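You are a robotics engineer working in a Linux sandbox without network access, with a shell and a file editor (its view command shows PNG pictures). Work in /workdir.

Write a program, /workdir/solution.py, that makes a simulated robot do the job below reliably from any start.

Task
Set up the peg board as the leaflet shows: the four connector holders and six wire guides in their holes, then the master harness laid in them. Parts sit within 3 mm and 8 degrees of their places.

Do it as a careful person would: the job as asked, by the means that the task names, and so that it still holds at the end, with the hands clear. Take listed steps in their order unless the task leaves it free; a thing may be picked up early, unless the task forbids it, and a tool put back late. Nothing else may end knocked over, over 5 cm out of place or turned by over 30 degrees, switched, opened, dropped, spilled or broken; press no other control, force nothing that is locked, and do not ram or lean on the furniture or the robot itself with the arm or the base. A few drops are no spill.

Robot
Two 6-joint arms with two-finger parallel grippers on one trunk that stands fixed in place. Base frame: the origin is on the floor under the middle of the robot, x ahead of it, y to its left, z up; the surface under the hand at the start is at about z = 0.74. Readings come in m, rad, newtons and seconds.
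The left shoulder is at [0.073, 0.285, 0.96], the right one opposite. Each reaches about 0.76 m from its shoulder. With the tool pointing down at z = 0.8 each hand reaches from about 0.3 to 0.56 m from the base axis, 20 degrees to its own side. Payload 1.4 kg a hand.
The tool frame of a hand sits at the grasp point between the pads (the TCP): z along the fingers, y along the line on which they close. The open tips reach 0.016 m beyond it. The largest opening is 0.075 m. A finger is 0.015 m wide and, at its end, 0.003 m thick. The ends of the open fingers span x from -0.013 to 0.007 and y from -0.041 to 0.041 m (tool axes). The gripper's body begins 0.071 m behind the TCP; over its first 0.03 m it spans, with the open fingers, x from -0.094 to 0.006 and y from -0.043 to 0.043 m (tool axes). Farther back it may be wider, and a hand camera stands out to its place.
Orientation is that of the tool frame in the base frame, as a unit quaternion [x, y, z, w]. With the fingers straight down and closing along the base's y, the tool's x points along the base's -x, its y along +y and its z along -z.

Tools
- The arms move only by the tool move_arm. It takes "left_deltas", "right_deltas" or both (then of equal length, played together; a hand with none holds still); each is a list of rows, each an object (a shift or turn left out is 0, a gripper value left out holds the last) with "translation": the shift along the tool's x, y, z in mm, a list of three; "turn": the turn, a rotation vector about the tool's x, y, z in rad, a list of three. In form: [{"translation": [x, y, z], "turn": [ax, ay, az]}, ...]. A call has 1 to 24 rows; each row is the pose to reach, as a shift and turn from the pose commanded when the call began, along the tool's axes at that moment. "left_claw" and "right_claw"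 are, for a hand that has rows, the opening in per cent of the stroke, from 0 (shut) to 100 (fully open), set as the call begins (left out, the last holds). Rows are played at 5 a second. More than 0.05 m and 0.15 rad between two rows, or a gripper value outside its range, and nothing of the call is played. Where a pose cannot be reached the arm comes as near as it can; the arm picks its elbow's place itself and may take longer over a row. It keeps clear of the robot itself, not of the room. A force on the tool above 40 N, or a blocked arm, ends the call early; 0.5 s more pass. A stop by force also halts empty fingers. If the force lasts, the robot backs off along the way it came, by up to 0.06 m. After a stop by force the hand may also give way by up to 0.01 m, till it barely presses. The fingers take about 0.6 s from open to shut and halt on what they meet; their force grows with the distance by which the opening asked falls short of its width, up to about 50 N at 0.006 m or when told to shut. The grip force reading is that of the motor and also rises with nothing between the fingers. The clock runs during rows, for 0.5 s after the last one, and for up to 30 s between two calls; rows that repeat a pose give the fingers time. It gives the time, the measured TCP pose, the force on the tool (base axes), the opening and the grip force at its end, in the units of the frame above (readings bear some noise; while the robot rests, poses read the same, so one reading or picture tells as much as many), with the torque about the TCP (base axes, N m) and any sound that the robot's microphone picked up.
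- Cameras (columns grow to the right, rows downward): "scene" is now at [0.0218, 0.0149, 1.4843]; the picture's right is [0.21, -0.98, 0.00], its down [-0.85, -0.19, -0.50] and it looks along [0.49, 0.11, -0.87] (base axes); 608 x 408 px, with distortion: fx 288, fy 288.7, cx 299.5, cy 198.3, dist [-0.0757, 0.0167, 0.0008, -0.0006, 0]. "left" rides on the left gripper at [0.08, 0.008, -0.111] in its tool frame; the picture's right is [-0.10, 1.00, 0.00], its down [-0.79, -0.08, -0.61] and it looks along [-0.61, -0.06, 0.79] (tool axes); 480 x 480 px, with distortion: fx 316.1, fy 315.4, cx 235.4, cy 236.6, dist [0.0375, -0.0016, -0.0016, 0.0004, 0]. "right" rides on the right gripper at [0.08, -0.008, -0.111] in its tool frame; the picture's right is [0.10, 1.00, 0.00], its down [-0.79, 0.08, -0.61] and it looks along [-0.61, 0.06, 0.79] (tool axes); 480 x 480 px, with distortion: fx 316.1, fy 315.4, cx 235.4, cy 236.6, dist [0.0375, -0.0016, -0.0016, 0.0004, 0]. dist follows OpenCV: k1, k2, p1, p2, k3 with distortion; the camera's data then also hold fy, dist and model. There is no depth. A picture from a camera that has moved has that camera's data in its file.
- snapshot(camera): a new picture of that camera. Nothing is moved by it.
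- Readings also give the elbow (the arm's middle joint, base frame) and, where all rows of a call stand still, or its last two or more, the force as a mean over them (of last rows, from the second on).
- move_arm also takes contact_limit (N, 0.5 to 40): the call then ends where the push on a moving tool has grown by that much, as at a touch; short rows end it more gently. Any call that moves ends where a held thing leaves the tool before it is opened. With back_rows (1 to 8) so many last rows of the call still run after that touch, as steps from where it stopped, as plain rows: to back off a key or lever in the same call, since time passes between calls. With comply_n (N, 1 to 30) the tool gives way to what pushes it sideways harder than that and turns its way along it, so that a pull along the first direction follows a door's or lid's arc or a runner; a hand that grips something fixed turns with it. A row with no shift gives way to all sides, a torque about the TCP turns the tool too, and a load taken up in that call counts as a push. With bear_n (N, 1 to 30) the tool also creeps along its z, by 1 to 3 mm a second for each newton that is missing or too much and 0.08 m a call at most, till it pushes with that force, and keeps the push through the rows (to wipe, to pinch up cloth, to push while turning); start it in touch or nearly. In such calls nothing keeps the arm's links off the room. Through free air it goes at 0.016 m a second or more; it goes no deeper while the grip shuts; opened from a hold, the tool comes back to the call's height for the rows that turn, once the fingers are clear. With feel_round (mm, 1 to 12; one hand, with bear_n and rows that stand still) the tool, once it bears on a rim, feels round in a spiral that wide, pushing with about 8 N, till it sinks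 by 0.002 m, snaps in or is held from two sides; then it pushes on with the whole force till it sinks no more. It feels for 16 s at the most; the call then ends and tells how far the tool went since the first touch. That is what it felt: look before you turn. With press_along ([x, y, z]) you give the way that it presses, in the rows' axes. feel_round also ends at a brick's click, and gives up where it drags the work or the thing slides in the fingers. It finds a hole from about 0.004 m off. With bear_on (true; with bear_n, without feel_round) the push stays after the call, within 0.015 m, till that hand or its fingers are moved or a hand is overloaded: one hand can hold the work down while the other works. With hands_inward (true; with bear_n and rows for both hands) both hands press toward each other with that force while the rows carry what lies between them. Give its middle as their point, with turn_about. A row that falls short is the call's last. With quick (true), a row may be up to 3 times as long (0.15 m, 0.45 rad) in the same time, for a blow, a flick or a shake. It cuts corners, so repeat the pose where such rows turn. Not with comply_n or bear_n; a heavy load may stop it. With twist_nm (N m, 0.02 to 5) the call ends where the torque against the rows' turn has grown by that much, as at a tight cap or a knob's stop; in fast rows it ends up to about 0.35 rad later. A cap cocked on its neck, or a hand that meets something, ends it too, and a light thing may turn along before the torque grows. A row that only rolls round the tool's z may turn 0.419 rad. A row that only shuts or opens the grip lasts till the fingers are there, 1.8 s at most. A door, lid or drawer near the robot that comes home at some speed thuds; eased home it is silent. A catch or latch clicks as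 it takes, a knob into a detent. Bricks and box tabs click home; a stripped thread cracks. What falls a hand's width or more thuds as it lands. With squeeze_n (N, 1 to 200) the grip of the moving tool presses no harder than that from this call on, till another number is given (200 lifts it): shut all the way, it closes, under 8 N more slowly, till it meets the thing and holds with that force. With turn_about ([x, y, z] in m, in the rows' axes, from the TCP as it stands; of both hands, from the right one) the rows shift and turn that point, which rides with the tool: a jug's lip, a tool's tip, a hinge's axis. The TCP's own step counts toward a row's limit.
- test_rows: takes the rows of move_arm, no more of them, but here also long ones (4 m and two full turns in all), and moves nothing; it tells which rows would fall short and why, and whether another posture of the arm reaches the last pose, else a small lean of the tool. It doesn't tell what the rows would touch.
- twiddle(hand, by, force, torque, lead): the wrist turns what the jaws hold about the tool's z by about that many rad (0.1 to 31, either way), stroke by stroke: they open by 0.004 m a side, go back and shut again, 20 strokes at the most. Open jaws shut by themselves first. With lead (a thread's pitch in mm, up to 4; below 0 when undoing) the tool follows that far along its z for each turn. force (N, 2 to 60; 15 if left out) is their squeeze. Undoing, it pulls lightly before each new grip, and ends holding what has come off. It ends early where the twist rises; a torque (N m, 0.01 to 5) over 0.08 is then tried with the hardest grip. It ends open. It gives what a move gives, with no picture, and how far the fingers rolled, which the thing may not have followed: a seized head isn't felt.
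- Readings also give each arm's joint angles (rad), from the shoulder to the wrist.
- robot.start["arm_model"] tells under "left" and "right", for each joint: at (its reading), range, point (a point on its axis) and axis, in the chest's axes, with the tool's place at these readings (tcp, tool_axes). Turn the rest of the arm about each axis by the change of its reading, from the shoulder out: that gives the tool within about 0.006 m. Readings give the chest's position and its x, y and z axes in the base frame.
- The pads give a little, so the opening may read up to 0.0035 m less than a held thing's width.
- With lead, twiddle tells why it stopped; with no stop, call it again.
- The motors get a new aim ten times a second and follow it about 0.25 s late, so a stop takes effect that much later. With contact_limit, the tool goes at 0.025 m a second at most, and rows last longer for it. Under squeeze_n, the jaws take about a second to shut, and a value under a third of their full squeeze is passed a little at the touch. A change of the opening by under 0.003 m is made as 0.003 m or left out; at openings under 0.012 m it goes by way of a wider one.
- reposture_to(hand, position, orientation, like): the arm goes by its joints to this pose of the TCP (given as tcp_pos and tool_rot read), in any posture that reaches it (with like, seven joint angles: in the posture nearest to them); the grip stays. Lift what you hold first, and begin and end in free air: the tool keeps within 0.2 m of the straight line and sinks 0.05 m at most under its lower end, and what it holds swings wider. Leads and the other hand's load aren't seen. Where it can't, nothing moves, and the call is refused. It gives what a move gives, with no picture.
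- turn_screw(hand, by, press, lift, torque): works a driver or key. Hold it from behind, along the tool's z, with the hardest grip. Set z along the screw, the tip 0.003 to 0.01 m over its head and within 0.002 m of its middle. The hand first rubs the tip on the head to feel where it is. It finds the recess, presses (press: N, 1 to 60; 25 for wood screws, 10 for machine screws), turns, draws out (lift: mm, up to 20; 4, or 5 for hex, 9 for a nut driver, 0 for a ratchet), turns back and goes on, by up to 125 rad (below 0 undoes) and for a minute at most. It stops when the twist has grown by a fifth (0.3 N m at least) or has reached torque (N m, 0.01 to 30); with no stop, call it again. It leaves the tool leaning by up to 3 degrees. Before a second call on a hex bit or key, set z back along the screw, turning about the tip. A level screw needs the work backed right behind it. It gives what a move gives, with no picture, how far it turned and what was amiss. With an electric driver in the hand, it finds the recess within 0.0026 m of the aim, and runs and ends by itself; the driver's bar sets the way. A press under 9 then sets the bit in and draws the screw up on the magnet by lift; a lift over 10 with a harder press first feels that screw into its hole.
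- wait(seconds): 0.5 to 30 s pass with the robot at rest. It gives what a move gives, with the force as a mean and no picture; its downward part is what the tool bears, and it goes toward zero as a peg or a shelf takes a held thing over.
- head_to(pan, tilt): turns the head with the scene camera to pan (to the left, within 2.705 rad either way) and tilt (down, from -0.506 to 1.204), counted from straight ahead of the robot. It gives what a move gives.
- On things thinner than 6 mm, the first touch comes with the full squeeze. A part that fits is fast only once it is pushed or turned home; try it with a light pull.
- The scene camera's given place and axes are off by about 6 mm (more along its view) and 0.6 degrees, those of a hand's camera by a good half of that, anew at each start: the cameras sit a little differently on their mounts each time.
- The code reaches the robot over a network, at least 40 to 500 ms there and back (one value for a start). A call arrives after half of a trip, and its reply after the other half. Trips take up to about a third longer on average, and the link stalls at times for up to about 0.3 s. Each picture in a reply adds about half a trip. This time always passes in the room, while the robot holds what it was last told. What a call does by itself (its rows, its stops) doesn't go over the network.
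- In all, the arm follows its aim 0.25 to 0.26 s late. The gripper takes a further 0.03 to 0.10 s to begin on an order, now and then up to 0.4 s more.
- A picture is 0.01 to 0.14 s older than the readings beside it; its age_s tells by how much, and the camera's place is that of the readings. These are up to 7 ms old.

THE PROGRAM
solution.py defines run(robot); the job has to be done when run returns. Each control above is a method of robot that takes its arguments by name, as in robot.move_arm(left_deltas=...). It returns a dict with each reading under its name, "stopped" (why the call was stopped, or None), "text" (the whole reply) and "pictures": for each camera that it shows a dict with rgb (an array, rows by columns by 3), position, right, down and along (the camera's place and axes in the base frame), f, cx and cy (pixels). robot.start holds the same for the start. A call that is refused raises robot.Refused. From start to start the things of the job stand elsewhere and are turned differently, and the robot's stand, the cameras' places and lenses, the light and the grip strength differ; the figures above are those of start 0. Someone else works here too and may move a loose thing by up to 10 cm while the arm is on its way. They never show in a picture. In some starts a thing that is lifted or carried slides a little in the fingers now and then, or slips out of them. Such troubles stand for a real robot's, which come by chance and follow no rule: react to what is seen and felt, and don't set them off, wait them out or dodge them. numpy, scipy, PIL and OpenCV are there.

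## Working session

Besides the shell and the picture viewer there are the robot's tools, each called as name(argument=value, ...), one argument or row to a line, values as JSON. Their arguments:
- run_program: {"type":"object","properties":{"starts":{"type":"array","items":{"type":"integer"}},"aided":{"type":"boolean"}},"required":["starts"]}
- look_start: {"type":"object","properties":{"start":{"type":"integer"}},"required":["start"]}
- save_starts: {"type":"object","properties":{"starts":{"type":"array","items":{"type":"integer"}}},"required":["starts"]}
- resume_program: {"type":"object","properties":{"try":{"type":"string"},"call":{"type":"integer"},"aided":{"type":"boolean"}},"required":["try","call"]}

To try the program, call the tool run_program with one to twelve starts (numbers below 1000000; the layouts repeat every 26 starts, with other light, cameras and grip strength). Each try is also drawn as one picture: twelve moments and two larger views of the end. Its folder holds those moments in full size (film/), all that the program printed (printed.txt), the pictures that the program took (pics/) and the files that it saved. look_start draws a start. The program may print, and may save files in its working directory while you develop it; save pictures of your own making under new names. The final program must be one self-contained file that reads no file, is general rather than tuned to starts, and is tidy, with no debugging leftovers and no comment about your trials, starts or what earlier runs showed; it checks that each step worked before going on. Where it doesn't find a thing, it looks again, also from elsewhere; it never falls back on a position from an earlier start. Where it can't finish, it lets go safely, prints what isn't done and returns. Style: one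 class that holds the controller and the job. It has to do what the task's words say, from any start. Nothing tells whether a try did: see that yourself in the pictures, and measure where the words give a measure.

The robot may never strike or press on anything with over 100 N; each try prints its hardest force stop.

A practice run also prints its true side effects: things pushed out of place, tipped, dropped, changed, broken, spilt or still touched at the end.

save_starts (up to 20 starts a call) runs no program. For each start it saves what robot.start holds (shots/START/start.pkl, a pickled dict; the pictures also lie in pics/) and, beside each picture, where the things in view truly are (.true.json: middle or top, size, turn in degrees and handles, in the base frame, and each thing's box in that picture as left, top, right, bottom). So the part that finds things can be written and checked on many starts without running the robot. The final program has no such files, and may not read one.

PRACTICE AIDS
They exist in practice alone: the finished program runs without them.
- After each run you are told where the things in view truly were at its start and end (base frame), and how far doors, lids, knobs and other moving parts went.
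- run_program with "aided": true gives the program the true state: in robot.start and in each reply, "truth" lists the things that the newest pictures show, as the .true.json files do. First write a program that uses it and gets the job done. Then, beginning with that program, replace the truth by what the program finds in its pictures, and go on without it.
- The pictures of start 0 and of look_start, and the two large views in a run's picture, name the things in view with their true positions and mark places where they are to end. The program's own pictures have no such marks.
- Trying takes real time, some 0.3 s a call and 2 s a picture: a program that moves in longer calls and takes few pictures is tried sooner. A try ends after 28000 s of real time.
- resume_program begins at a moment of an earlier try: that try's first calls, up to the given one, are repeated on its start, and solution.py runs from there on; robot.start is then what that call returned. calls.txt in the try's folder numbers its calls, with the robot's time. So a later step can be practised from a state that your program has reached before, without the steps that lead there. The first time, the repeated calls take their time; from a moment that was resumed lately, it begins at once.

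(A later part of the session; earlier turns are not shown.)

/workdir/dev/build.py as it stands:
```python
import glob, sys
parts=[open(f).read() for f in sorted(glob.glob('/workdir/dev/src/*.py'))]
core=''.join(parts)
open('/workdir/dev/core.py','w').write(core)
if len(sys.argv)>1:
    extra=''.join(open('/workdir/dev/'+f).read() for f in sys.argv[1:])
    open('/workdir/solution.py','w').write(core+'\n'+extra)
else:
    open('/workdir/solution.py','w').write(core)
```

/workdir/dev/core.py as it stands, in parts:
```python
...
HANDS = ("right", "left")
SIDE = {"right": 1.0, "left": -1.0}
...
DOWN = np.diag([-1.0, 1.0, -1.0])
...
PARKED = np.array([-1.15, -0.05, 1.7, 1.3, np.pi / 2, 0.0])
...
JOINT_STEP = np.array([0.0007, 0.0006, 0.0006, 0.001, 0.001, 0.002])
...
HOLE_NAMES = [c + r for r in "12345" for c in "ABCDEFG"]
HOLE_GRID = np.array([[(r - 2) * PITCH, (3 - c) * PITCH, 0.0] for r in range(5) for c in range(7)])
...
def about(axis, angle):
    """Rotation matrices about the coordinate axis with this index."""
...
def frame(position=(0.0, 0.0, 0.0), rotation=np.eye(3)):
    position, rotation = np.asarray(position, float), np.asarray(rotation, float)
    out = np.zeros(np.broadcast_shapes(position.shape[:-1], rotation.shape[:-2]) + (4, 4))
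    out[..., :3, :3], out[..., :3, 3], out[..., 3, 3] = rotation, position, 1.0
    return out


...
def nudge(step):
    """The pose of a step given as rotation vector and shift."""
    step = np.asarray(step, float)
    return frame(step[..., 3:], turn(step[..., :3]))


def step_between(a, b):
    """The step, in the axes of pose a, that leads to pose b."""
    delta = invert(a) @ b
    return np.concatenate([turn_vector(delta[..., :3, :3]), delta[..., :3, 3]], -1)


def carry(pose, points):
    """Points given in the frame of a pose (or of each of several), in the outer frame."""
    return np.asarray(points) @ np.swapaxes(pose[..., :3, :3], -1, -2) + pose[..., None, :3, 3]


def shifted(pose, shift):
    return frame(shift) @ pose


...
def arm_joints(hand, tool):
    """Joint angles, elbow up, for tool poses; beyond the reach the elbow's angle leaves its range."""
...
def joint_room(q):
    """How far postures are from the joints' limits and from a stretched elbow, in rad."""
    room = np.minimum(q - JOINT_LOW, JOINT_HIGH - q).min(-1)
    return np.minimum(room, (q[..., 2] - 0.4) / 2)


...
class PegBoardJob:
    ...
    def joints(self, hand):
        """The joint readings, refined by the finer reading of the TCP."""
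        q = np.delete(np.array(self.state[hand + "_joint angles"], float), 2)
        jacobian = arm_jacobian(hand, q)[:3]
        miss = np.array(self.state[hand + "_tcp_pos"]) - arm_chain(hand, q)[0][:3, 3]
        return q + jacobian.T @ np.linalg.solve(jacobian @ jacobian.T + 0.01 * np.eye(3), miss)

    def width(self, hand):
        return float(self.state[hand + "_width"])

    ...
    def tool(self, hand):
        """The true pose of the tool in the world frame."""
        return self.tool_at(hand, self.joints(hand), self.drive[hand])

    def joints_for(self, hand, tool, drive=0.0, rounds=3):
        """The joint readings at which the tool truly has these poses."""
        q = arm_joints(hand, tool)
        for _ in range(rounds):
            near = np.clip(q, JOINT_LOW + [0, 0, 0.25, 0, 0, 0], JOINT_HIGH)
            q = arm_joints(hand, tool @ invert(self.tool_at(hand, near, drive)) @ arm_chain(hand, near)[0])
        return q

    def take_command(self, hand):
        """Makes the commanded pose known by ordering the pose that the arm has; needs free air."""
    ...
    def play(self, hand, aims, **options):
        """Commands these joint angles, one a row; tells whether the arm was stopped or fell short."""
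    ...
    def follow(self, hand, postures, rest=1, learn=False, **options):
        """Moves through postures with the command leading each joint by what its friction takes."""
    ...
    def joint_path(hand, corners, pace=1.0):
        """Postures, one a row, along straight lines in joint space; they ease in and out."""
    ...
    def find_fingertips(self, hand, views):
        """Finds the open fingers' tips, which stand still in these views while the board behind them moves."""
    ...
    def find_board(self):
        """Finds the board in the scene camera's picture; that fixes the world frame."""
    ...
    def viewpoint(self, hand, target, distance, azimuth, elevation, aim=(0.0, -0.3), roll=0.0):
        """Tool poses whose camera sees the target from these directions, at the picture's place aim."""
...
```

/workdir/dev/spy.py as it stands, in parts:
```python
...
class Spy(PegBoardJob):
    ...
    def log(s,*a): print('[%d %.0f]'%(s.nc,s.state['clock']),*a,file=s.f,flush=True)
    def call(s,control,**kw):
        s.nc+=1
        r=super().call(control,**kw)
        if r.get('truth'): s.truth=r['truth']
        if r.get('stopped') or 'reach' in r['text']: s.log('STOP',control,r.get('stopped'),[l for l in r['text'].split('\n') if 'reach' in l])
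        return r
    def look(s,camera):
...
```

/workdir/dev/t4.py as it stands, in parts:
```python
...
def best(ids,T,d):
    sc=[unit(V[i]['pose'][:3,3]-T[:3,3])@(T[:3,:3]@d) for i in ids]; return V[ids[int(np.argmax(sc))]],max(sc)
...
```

View /tmp/a.png

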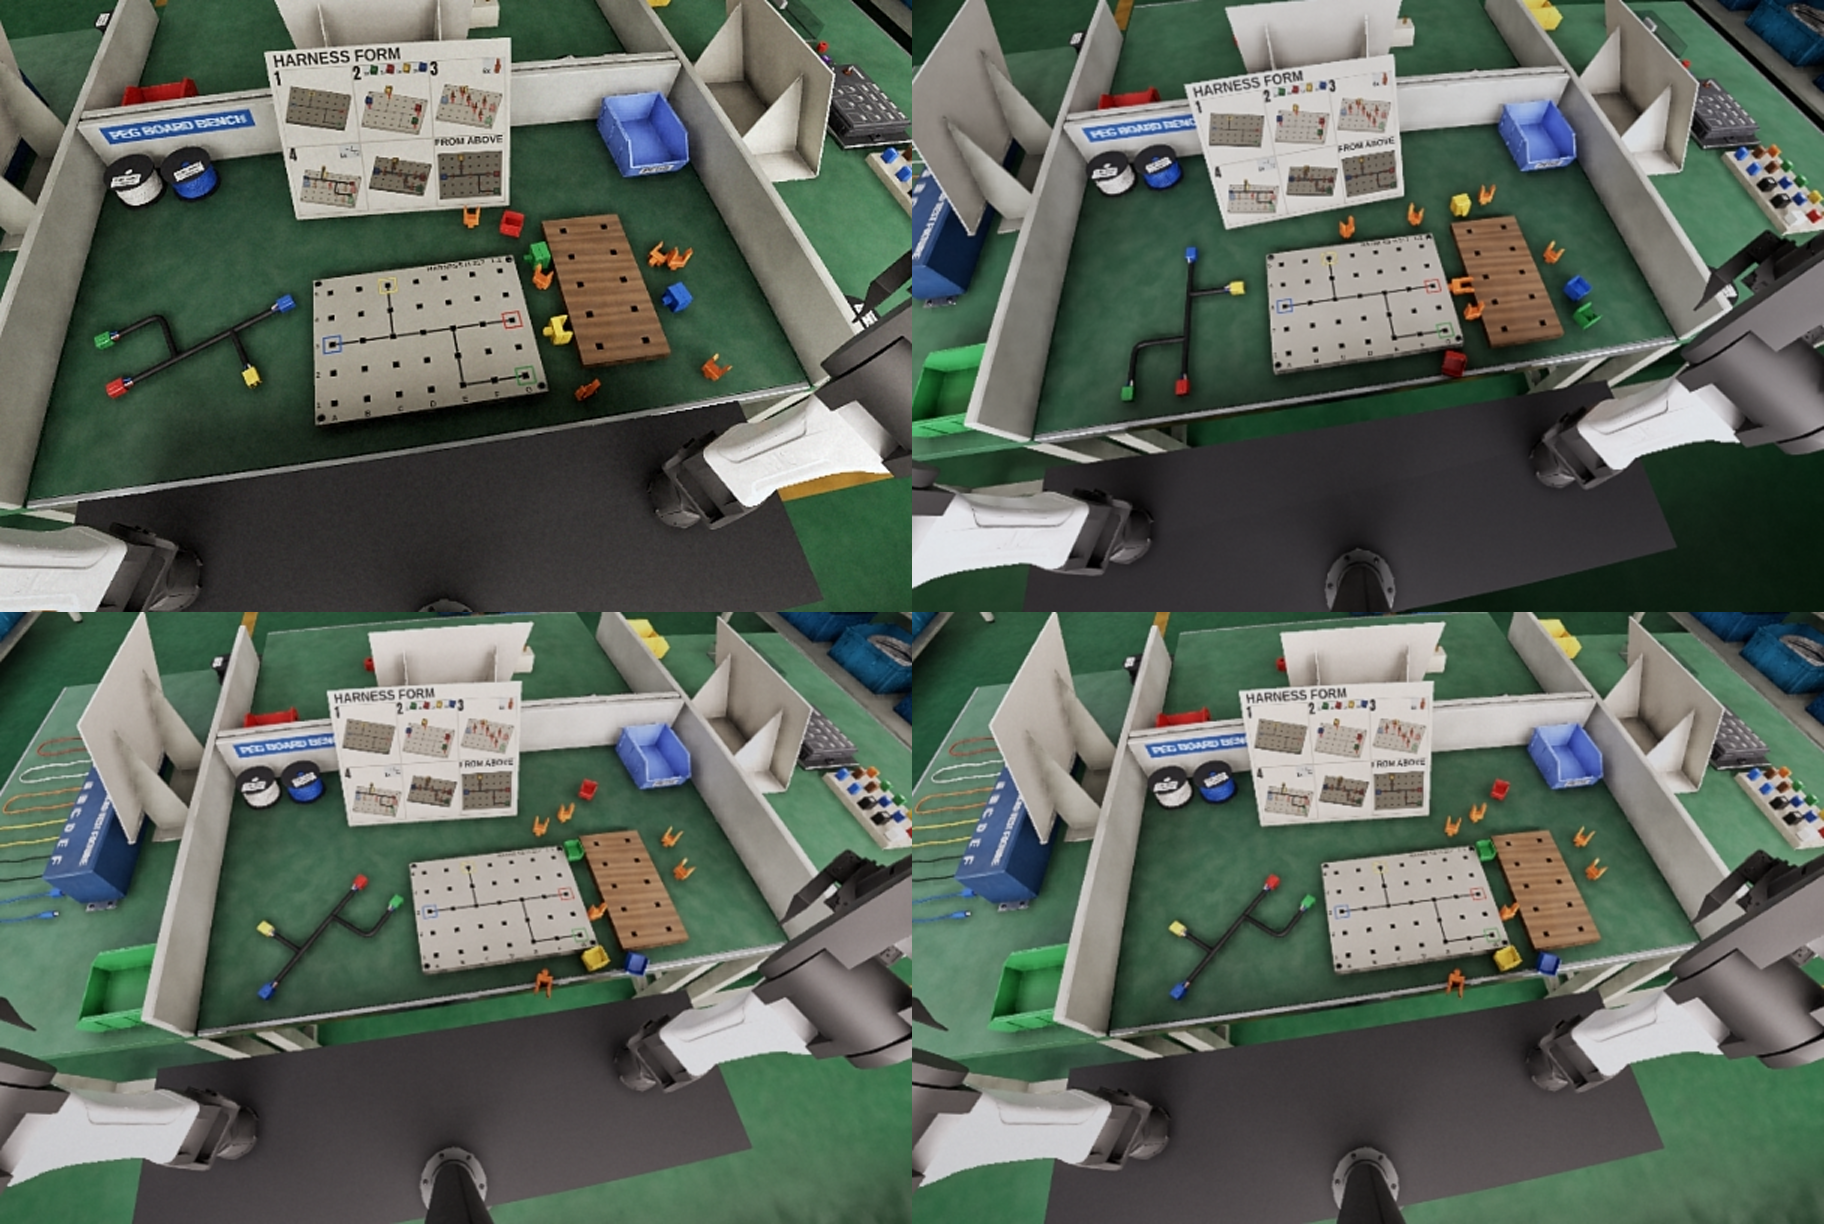

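```bash
cd /workdir/dev; cat exp3.py plot.py fr2.py; ls ../runs/009_start1; head -c 1500 ../runs/009_start1/log.txt; grep -n "z0\.\|lean" ../runs/008_start11/log.txt | head -40 | cut -c1-220
```

```text
def run(robot):
    s=Spy(robot); h='right'
    def go(h,q): s.follow(h,s.joint_path(h,[s.joints(h),q]),rest=2)
    for g in HANDS: s.take_command(g); go(g,PARKED)
    q0=arm_joints(h,frame([0.42,-0.1,0.9],DOWN)); go(h,q0)
    mode=os.getcwd()[-1]; D=[]
    def put(aims,tag):
        s.play(h,np.array(aims)); D.append((tag,np.array(aims[-1]),s.joints(h),np.delete(s.state[h+'_joint angles'],2),s.state['clock'],s.state[h+'_contact_force']))
    a=q0.copy()
    if mode=='1':
        for js in([0,3],[1,4],[2,5]):
            for st,n in((1.5,40),(5,14)):
                for sg in(1,-1):
                    for i in range(n):
                        a=a.copy(); a[js]+=sg*st*1e-3; put([a],(js[0],st,sg))
    if mode=='2':
        for js in([0,3],[1,4],[2,5]):
            for st,n in((3,24),):
                for sg in(1,-1):
                    for i in range(n):
                        a=a.copy(); a[js]+=sg*st*1e-3; put([a],(js[0],st,sg))
                        s.call('wait',seconds=1.5); D.append(((js[0],'w',sg),a,s.joints(h),np.delete(s.state[h+'_joint angles'],2),s.state['clock'],s.state[h+'_contact_force']))
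    if mode=='3':
        for js in([0,3],[1,4],[2,5]):
            for st,rows in((10,10),(10,3),(20,10),(20,3),(40,3)):
                for sg in(1,-1):
                    for i in range(8 if st<40 else 4):
                        b=a.copy(); b[js]+=sg*st*1e-3; put(list(np.linspace(a,b,rows+1)[1:])+[b],(js[0],(st,rows),sg)); a=b
    pickle.dump(D,open('D.pkl','wb'))
import numpy as np, cv2
def plot(series,w=600,h=260,title=''):
    im=np.full((h,w,3),255,np.uint8); X=np.concatenate([s[0] for s in series]); Y=np.concatenate([s[1] for s in series])
    x0,x1,y0,y1=X.min(),X.max()+1e-9,Y.min(),Y.max()+1e-9
    f=lambda x,y:(int(35+(x-x0)/(x1-x0)*(w-45)),int(h-15-(y-y0)/(y1-y0)*(h-35)))
    st=10**np.floor(np.log10((y1-y0)/2)); st*=5 if (y1-y0)/st>12 else 1
    for y in np.arange(np.ceil(y0/st)*st,y1,st): cv2.line(im,f(x0,y),f(x1,y),(220,220,220)); cv2.putText(im,'%g'%round(y,6),(0,f(x0,y)[1]+4),0,.35,(0,0,0))
    for s,c in zip(series,[(200,0,0),(0,130,0),(0,0,220),(150,100,0),(150,0,150),(0,150,150)]*5):
        P=[f(x,y) for x,y in zip(s[0],s[1])]; cv2.polylines(im,[np.array(P,np.int32)],False,c,1,cv2.LINE_AA)
        for p in P: cv2.circle(im,p,1,c,-1)
    cv2.putText(im,title,(40,12),0,.45,(0,0,0)); return im
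from cal2 import *
for run in ('006_start2','006_start6','006_start37'):
    L=load(run)
    for h in ('right','left'):
        E=[];G=[];DQ=[];prev=None;F=[];Q=[]
        for k,e in enumerate(L[1:],1):
            mine=(e[0]=='wait' and L[k-1][0]=='reposture_to' and L[k-1][1]['hand']==h) or (e[0]=='move_arm' and h+'_deltas' in e[1])
            if mine:
                r=e[2]; q=qfine(h,r); qc=ik(h,e[3][h])
                if prev is not None and qc is not None:
                    E.append(qc-q); G.append(grav(h,q)); DQ.append(q-prev); F.append(np.r_[r[h+'_contact_force'],r[h+'_moment']]); Q.append(q)
                prev=q
        E,G,DQ,F=map(np.array,(E,G,DQ,F))
        o=[]
        for j in range(6):
            m=(abs(DQ[:,j])>0.03); s=np.sign(DQ[m,j])
            A=np.c_[s,np.ones(m.sum()),G[m,j],s*abs(G[m,j])] if j in(1,2) else np.c_[s,np.ones(m.sum()),0*s,0*s]
            c=np.linalg.lstsq(A,E[m,j]*1000,rcond=1e-6)[0]; o.append(np.r_[c,np.std(A@c-E[m,j]*1000),G[m,j].mean()])
        print(run,h); print(np.round(o,1).T)
        if h=='right':
            # force from 3x6 jacobian, or 6x6
            for name in ('6x6','pinv'):
                A=np.vstack([(np.linalg.inv(jac(h,q).T)[:3] if name=='6x6' else np.linalg.pinv(jac(h,q)[:3].T))*e for q,e in zip(Q,E)])
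                c=np.linalg.lstsq(A,F[:,:3].ravel(),rcond=None)[0]; print(name,np.round(c,1),np.std(A@c-F[:,:3].ravel()))
D.pkl
calls.txt
film
film.png
log.txt
pics
printed.txt
solution.py
v
63:[111 210] lean 90 0 room 0.4421509987188889 0.4867374123951311
64:[113 214] z0.030 err mm [-2.62  1.53 -2.35] dq [  9.6   0.6  11.2 -12.1   4.8   0.7] lead [[5, 15, 3, 11, 11, 9], [-15, -16, -14, 1, -16, -9]] [0.2, 0.1, 1.7]
65:[114 216] z0.016 err mm [-2.38  2.1   0.61] dq [ 3.2 -1.3 -0.2  1.4  0.9  2.2] lead [[5, 17, 3, 11, 11, 9], [-15, -16, -14, 0, -17, -9]] [-0.6, 0.1, 1.5]
66:[115 217] z0.009 err mm [-1.01  0.14 -1.12] dq [ 0.1 -0.5  5.3 -5.2 -4.5  2. ] lead [[5, 17, -2, 11, 11, 9], [-15, -16, -14, 5, -12, -9]] [-0.9, 0.2, 2.8]
67:[116 218] z0.005 err mm [0.56 0.3  0.73] dq [-0.3 -2.6  1.2 -2.6  4.6  1.9] lead [[5, 20, -2, 11, 6, 9], [-15, -16, -17, 6, -12, -9]] [-2.3, -0.9, 2.2]
68:[117 220] z0.005 err mm [ 0.06 -0.1  -0.24] dq [-0.3  0.7 -0.2  0.4 -0.8  2. ] lead [[5, 19, -2, 11, 6, 9], [-15, -16, -17, 6, -11, -9]] [-3.0, -3.6, 1.5]
69:[118 221] z0.005 err mm [0.54 0.06 0.29] dq [-0.9 -0.8 -0.5 -1.   0.5  1.9] lead [[5, 19, -2, 11, 6, 9], [-15, -15, -17, 6, -11, -9]] [-1.2, -1.1, -1.9]
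71:[120 223] z0.002 err mm [-1.49  0.71 -1.99] dq [ 9.2  6.2 -1.9 -0.3 -1.5  2.3] lead [[-2, 13, 0, 11, 6, 9], [-15, -15, -17, 6, -11, -13]] [-1.2, -0.8, 2.0]
77:[125 229] lean 90 30 room 0.6858309877465003 0.7238193063576237
78:[127 233] z0.030 err mm [ 0.06 -2.04 -1.76] dq [-0.7  7.2 -5.8 12.2  6.7 -2.7] lead [[5, 12, 3, 11, 6, 10], [-14, -15, -17, -7, -18, -9]] [0.2, 0.8, 2.6]
79:[128 235] z0.016 err mm [-1.37  2.83  0.32] dq [14.7 -1.2  1.2 -6.6  5.6  2.5] lead [[-2, 13, 2, 11, 6, 7], [-14, -15, -17, 0, -24, -9]] [0.7, -0.7, 2.2]
80:[129 236] z0.009 err mm [-2.49  2.74  0.79] dq [ 3.2 -4.5  5.7 -8.  -0.4  0.7] lead [[-2, 18, -4, 11, 6, 7], [-15, -15, -17, 6, -23, -9]] [0.0, -0.9, 2.5]
81:[130 237] z0.005 err mm [-2.89  1.32 -1.68] dq [ 3.5  4.   1.1 -1.  -7.8  0.5] lead [[-2, 14, -4, 11, 6, 7], [-15, -15, -18, 6, -23, -9]] [-2.3, -0.9, 1.4]
82:[131 239] z0.005 err mm [-1.4   0.62 -1.44] dq [ 3.9  3.3 -0.3 -0.3  5.1  1.6] lead [[-2, 14, -4, 11, 1, 7], [-15, -19, -18, 6, -23, -9]] [-2.8, -1.1, -0.7]
83:[132 240] z0.005 err mm [-0.84  0.9  -1.06] dq [ 3.2  2.3  0.8 -4.   0.   1.6] lead [[-2, 14, -4, 11, 1, 7], [-15, -21, -18, 6, -23, -9]] [-0.3, 2.3, -1.9]
85:[134 242] z0.002 err mm [-0.51  0.95  1.3 ] dq [ 0.5 -2.6  0.2  0.3 -6.9  0.4] lead [[-2, 16, -4, 11, 1, 7], [-15, -21, -18, 5, -16, -9]] [0.4, 1.3, 1.9]
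91:[139 248] lean 90 45 room 0.7621600052353144 0.7888940009703551
92:[141 252] z0.030 err mm [ 0.19 -0.46  0.89] dq [-2.6  1.  -5.  11.1 -5.9 -7.3] lead [[-2, 13, 2, 11, 1, 14], [-12, -21, -18, -6, -23, -9]] [-0.8, -0.9, 1.5]
93:[142 254] z0.016 err mm [1.42 0.49 0.21] dq [ 3.   4.6 -9.4  7.3 -2.5 -0.8] lead [[-2, 8, 11, 11, 4, 15], [-12, -21, -18, -13, -23, -9]] [0.8, -0.3, 2.4]
94:[143 255] z0.009 err mm [-0.58  0.08  1.1 ] dq [-0.3 -3.5  2.3 -0.4 -2.3  1.8] lead [[-2, 12, 9, 11, 6, 15], [-12, -21, -18, -13, -23, -9]] [0.1, -0.4, 2.1]
95:[144 256] z0.005 err mm [-1.72 -0.99 -2.66] dq [  2.1   1.9  10.7 -12.8   3.9   3.6] lead [[-2, 10, 9, 11, 2, 15], [-12, -21, -18, -1, -23, -9]] [0.5, -0.5, 1.8]
96:[145 258] z0.005 err mm [0.51 1.44 0.26] dq [ 0.7  0.4  0.4 -8.1 -0.2  1.6] lead [[-2, 10, 9, 19, 2, 15], [-13, -21, -18, -1, -23, -11]] [-0.9, -1.2, -1.9]
97:[146 259] z0.005 err mm [0.52 1.62 0.58] dq [-0.4  0.4 -0.4 -7.  -0.5 -0.6] lead [[-2, 10, 9, 26, 2, 15], [-12, -22, -18, -1, -22, -10]] [1.2, -0.2, -2.2]
99:[148 261] z0.002 err mm [-2.09 -0.72 -1.09] dq [ 2.4 -1.1  9.1 -6.4 -1.3 -5.8] lead [[-2, 11, 0, 26, 2, 15], [-15, -22, -18, 6, -22, -10]] [0.4, 0.1, 2.3]
105:[153 267] lean 90 55 room 0.8320815867719776 0.8337480368412015
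106:[155 270] z0.030 err mm [-2.55 -2.07 -1.87] dq [-0.4  0.8  4.5 10.2 -2.4 -8.3] lead [[-2, 9, 4, 26, 5, 23], [-12, -22, -18, -11, -22, -10]] [-0.6, 0.7, 2.5]
107:[156 272] z0.016 err mm [ 0.12 -0.22  1.15] dq [ 4.4 -3.9  4.  -5.1  2.6  6.4] lead [[-2, 13, 0, 26, 2, 17], [-12, -22, -18, -6, -22, -10]] [0.6, -0.3, 2.1]
108:[157 274] z0.009 err mm [-0.6  -0.72 -0.22] dq [  1.   -2.2   2.7   3.2   0.7 -11. ] lead [[-2, 15, 0, 26, 2, 17], [-12, -22, -23, -9, -22, 1]] [-2.1, -1.7, 1.9]
109:[158 275] z0.005 err mm [-0.44  0.72 -0.88] dq [ 2.6  3.  -4.   3.8  1.1 -2.4] lead [[-2, 12, 0, 26, 2, 19], [-12, -22, -19, -13, -22, 1]] [-2.6, -2.6, 2.4]
110:[159 276] z0.005 err mm [0.71 1.92 0.82] dq [ 0.4  0.9 -3.9 -4.   0.4  0.9] lead [[-2, 12, 6, 26, 2, 18], [-12, -23, -19, -9, -23, 1]] [2.6, 1.4, -0.8]
111:[160 278] z0.005 err mm [-3.72 -1.67 -2.61] dq [ 2.2 -0.2 11.4 -3.8  0.8  5.9] lead [[-2, 12, -6, 31, 2, 18], [-15, -22, -19, -9, -23, 1]] [2.7, 2.6, -2.4]
113:[162 279] z0.002 err mm [-0.31  1.23  0.58] dq [-0.7  1.2 -4.3  3.1 -2.6 -0.9] lead [[-2, 11, -6, 31, 2, 18], [-14, -22, -14, -12, -20, 2]] [-3.4, -2.4, 2.3]
119:[167 286] lean 90 62 room 0.7430617994926215 0.7448937973146006
120:[169 289] z0.030 err mm [1.99 1.92 2.03] dq [  2.4   4.  -11.    4.   -4.8  -2.5] lead [[-2, 8, 5, 31, 7, 19], [-15, -22, -19, -13, -23, 1]] [1.0, 0.0, 1.7]
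121:[170 291] z0.016 err mm [-0.78  0.27  0.49] dq [ 2.9 -1.2  0.3  1.2 -1.5  0.9] lead [[-2, 9, 5, 31, 8, 18], [-15, -22, -19, -14, -23, 1]] [1.3, -1.1, 1.9]
122:[171 292] z0.009 err mm [-1.11 -0.13 -1.78] dq [-0.3  5.  -1.   1.4 -4.   0.7] lead [[-2, 4, 6, 31, 14, 18], [-15, -22, -19, -15, -23, 1]] [-0.1, -1.4, 2.4]
123:[172 293] z0.005 err mm [1.48 0.61 2.49] dq [ 0.2 -5.4  0.9 -5.1  4.2  2.6] lead [[-2, 10, 5, 31, 10, 18], [-15, -22, -19, -10, -23, 1]] [0.4, -0.1, 2.4]
124:[173 295] z0.005 err mm [-1.   -0.28 -1.15] dq [ 0.1  1.8 -7.8 20.9 -6.  -3.4] lead [[-2, 8, 5, 19, 10, 18], [-15, -22, -11, -10, -17, 4]] [-2.7, -2.6, 1.9]
125:[174 296] z0.005 err mm [0.99 0.62 0.39] dq [ 0.5  0.3 -4.2  1.9  3.9 -2.6] lead [[-2, 8, 9, 19, 6, 18], [-15, -23, -11, -12, -17, 4]] [2.5, 0.6, -1.4]
127:[176 298] z0.002 err mm [-0.41 -0.33 -0.21] dq [ 0.4 -0.7  1.2  3.   0.7 -2.6] lead [[-2, 9, 8, 19, 6, 22], [-15, -23, -11, -15, -17, 4]] [1.1, -1.2, 2.3]
```

```bash
cd /workdir/dev; cat > exp4.py <<'EOF'
BACK=np.array([(-0.008,0.016),(-0.017,0.003),(-0.026,-0.009),(-0.040,-0.026),(-0.055,-0.038),(-0.072,-0.046),(-0.094,-0.051),(-0.094,-0.066),(0.008,-0.066),(0.007,0.016),(0.1,-0.115),(0.085,-0.1),(0.073,-0.103),(-0.075,-0.195),(-0.015,-0.195)])
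HALF=np.array([6,22,10,10,10,9])*1e-3
def run(robot):
    s=Spy(robot); tr=robot.start['truth']
    for h in HANDS: s.lead[h]=np.array([HALF,-HALF])+[0,-0.004,0,0,0,0]
    def go(h,q,pace=1.0):
        s.follow(h,s.joint_path(h,[s.joints(h),q],pace),rest=2)
    for h in HANDS: s.take_command(h); go(h,PARKED)
    s.find_board(); s.log(s.board); s.look('scene'); tr=s.truth
    bc=s.board[:3,3]
    def low(T,w=.045): return carry(T,[[x,y,z] for x,z in BACK for y in(-w,w)])[...,2].min(-1)
    h='right'; vs=[]
    for az,el,d,dy,ro in [(0,65,.3,0,0),(60,60,.28,0,0),(-60,60,.28,0,0),(110,55,.25,-.05,0),(30,35,.25,-.1,0),(-30,75,.24,-.1,0.5),(0,30,.25,0.05,-.4),(90,75,.25,-.12,0.3),(75,35,.3,-.1,0),(-10,50,.22,-.1,0)]:
        T=s.viewpoint(h,bc+[-0.02,dy*SIDE[h],0],d,np.radians(az*SIDE[h]),np.radians(el),roll=ro)
        q=s.joints_for(h,T)
        if joint_room(q)<0.1 or low(T)<0.82: continue
        go(h,q); vs.append(s.look(h))
    s.find_fingertips(h,vs); s.log('tips',h in s.fingertips)
    tb=np.array([round((bc[0]+0.015)/0.05)*0.05-0.015,round((bc[1]-0.02)/0.05)*0.05+0.02,0.76]); W=s.board@frame(-tb)
    def line(T,n,tag,learn=False,**o):
        T0=s.tool(h); e=step_between(T0,T); Ts=T0@nudge(np.linspace(0,1,n+1)[1:,None]*e)
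        q=s.joints_for(h,Ts,s.drive[h]); q0=s.joints(h); st=s.follow(h,q,rest=1,**o); dq=q[-1]-s.joints(h)
        if learn: s.lead[h]=s.lead[h]+0.5*np.clip(dq,-.01,.01)*(np.abs(q[-1]-q0)>JOINT_STEP)
        e=step_between(T,s.tool(h)); s.log(tag,'err mm',np.round(T[:3,:3]@e[3:]*1000,1),'deg',np.round(np.degrees(T[:3,:3]@e[:3]),1),'dq',np.round(-dq*1000,1),'F',s.state[h+'_contact_force'],'w',s.width(h),s.state[h+'_grasp_force'],st)
        return np.linalg.norm((T[:3,:3]@e[3:])[:2])
    def near(name,p):
        t=min([t for t in s.truth if t['name']==name],key=lambda t:np.linalg.norm(carry(W,[t['centre']])[0]-p)); return t
    for name,hole,cz,wd in(('wire guide','E3',0.028,0.028),('connector holder','F4',0.021,0.034)):
        c=[t for t in tr if t['name']==name and t['tilt']==0]; best=None
        for t in c:
            p=carry(W,[t['centre']])[0]; gap=sorted(np.linalg.norm(np.array(u['centre'])-t['centre']) for u in tr)[1]
            for k in(0,180):
                R=W[:3,:3]@about(2,np.radians(t['yaw']+k))@DOWN; T=frame([p[0],p[1],0.739+0.014+0.022],R)
                sc=min(joint_room(s.joints_for(h,T)),joint_room(s.joints_for(h,shifted(T,[0,0,0.08]))),0.4)+min(gap,0.1)*4-(t['centre'][0]>tb[0]+0.16)*0.3-(t['centre'][0]<0.28)*0.5
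                if best is None or sc>best[0]: best=(sc,t,T)
        _,t,T=best; s.log('pick',t,best[0])
        go(h,s.joints_for(h,shifted(s.tool(h),[0,0,max(0,0.89-s.tool(h)[2,3])])))
        s.opening[h]=wd+0.018; go(h,s.joints_for(h,shifted(T,[0,0,0.09]))); s.take_command(h); s.look(h)
        line(shifted(T,[0,0,0.05]),4,'pre',True); line(shifted(T,[0,0,0.04]),2,'pre',True); line(T,6,'at',True); s.look(h)
        s.opening[h]=0; s.play(h,[arm_joints(h,s.command[h])]*3); s.log('grip',s.width(h),s.state[h+'_grasp_force']); s.look(h); s.log(near(name,T[:3,3]))
        line(shifted(T,[0,0,0.09]),8,'lift'); s.look(h); s.log(near(name,s.tool(h)[:3,3]))
        P=carry(s.board,HOLE_GRID)[HOLE_NAMES.index(hole)]; H=frame(P+[0,0,0.022],s.board[:3,:3]@DOWN)
        go(h,s.joints_for(h,shifted(H,[0,0,0.07]))); s.take_command(h); line(shifted(H,[0,0,0.03]),4,'hover',True); s.look(h)
        t=near(name,s.tool(h)[:3,3]); inhand=carry(W,[t['centre']])[0]-s.tool(h)[:3,3]; s.log(t,'inhand',inhand)
        H=frame(P+[0,0,cz-0.014]-inhand,H[:3,:3])
        for off,yaw,mode in(((0,0),0,0),((.002,0),0,0),((0,.002),0,0),((.003,.003),0,0),((0,0),5,0),((-.004,0.001),0,1),((0.002,-.004),0,1),((0,0),0,0)):
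            G=shifted(H,[*off,0])@frame(rotation=about(2,np.radians(yaw))); s.log('TRIAL',off,yaw,mode)
            for i in range(4):
                if line(shifted(G,[0,0,0.018]),2,' al',True)<0.0007: break
            s.look(h); s.log(' ',near(name,s.tool(h)[:3,3]))
            if mode==0:
                line(shifted(G,[0,0,0.009]),3,' d9'); line(G,3,' d0'); line(shifted(G,[0,0,-0.006]),2,' d-6')
            else:
                line(shifted(G,[0,0,0.0145]),2,' touch')
                r=s.call('move_arm',right_deltas=[{'translation':[0,0,0]}]*2,bear_n=8,feel_round=6); s.log(r['text'])
                e=step_between(G,s.tool(h)); s.log(' after feel',np.round(G[:3,:3]@e[3:]*1000,1))
            s.look(h); s.log(' ',near(name,s.tool(h)[:3,3]))
            if mode==1: s.take_command(h)
            if off==(0,0) and yaw==0 and i>=0 and getattr(s,'seen',0)==name: break
            s.seen=name
            line(shifted(s.tool(h),[0,0,0.008]),3,' up'); line(shifted(G,[0,0,0.024]),4,' up'); s.look(h); s.log(' ',near(name,s.tool(h)[:3,3]))
        line(G,1,'relax'); s.opening[h]=wd+0.016; s.play(h,[arm_joints(h,s.command[h])]*3); s.look(h); s.log(near(name,P))
        line(shifted(G,[0,0,0.09]),8,'away'); s.look(h); s.log(near(name,P))
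    go(h,PARKED)
EOF
python3 build.py spy.py exp4.py
```

```text
(no output)
```

run_program(
  starts=[10,5],
  aided=true,
)

```text
start 10: the program ran to its end; ended at 350 s after 243 calls; force stops 0; side effects: none; picture: runs/010_start10/film.png
truly, at the start (base frame, m): wire guide middle [0.354, -0.451, 0.768], turned -33.0 degrees; wire guide middle [0.568, -0.238, 0.768], turned 117.0 degrees; wire guide middle [0.634, -0.193, 0.768], turned -88.0 degrees; wire guide middle [0.62, -0.08, 0.768], turned -19.0 degrees; wire guide middle [0.408, -0.433, 0.768], turned 113.0 degrees; wire guide middle [0.704, -0.333, 0.768], turned -109.0 degrees; connector holder middle [0.551, -0.478, 0.761], turned -21.0 degrees; connector holder middle [0.422, -0.227, 0.757], turned -178.0 degrees; connector holder middle [0.633, -0.307, 0.761], turned 129.0 degrees; connector holder middle [0.437, -0.488, 0.761], turned 153.0 degrees; master harness middle [0.445, 0.374, 0.748], turned 41.0 degrees; wire spool middle [0.32, -0.735, 0.77], turned 0.0 degrees; peg stand middle [0.435, -0.33, 0.75], turned -90.0 degrees
truly, at the end (base frame, m): wire guide middle [0.436, -0.08, 0.789], turned 0.0 degrees; wire guide middle [0.568, -0.238, 0.768], turned 117.0 degrees; wire guide middle [0.634, -0.193, 0.768], turned -88.0 degrees; wire guide middle [0.62, -0.08, 0.768], turned -19.0 degrees; wire guide middle [0.454, -0.418, 0.754], turned 107.0 degrees; wire guide middle [0.704, -0.333, 0.768], turned -109.0 degrees; connector holder middle [0.551, -0.478, 0.761], turned -21.0 degrees; connector holder middle [0.422, -0.227, 0.757], turned -178.0 degrees; connector holder middle [0.633, -0.307, 0.761], turned 129.0 degrees; connector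 holder middle [0.484, -0.133, 0.782], turned 180.0 degrees; master harness middle [0.445, 0.374, 0.748], turned 41.0 degrees; wire spool middle [0.32, -0.735, 0.77], turned 0.0 degrees; parts bin middle [0.34, 0.725, 0.777], turned -178.0 degrees; peg stand middle [0.435, -0.33, 0.75], turned -90.0 degrees

start 5: the program ran to its end; ended at 431 s after 241 calls; force stops 0; side effects: none; picture: runs/010_start5/film.png
truly, at the start (base frame, m): wire guide middle [0.276, -0.364, 0.768], turned -158.0 degrees; wire guide middle [0.268, -0.478, 0.768], turned -48.0 degrees; wire guide middle [0.272, -0.209, 0.768], turned -158.0 degrees; wire guide middle [0.389, -0.588, 0.768], turned 78.0 degrees; wire guide middle [0.698, -0.483, 0.768], turned -81.0 degrees; wire guide middle [0.424, -0.642, 0.768], turned -108.0 degrees; connector holder middle [0.624, -0.361, 0.761], turned 90.0 degrees; connector holder middle [0.447, -0.584, 0.761], turned 14.0 degrees; connector holder middle [0.541, -0.666, 0.761], turned -88.0 degrees; connector holder middle [0.673, -0.433, 0.761], turned 44.0 degrees; master harness middle [0.411, 0.234, 0.748], turned -101.0 degrees; peg stand middle [0.435, -0.48, 0.75], turned -90.0 degrees
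truly, at the end (base frame, m): wire guide middle [0.276, -0.364, 0.768], turned -158.0 degrees; wire guide middle [0.268, -0.478, 0.768], turned -48.0 degrees; wire guide middle [0.272, -0.209, 0.768], turned -158.0 degrees; wire guide middle [0.435, -0.23, 0.789], turned -180.0 degrees; wire guide middle [0.698, -0.483, 0.768], turned -81.0 degrees; wire guide middle [0.424, -0.642, 0.768], turned -108.0 degrees; connector holder middle [0.624, -0.361, 0.761], turned 90.0 degrees; connector holder middle [0.489, -0.281, 0.782], turned 0.0 degrees; connector holder middle [0.541, -0.666, 0.761], turned -88.0 degrees; connector holder middle [0.673, -0.433, 0.761], turned 44.0 degrees; master harness middle [0.411, 0.234, 0.748], turned -101.0 degrees; parts bin middle [0.34, 0.575, 0.777], turned -178.0 degrees; peg stand middle [0.435, -0.48, 0.75], turned -90.0 degrees
```

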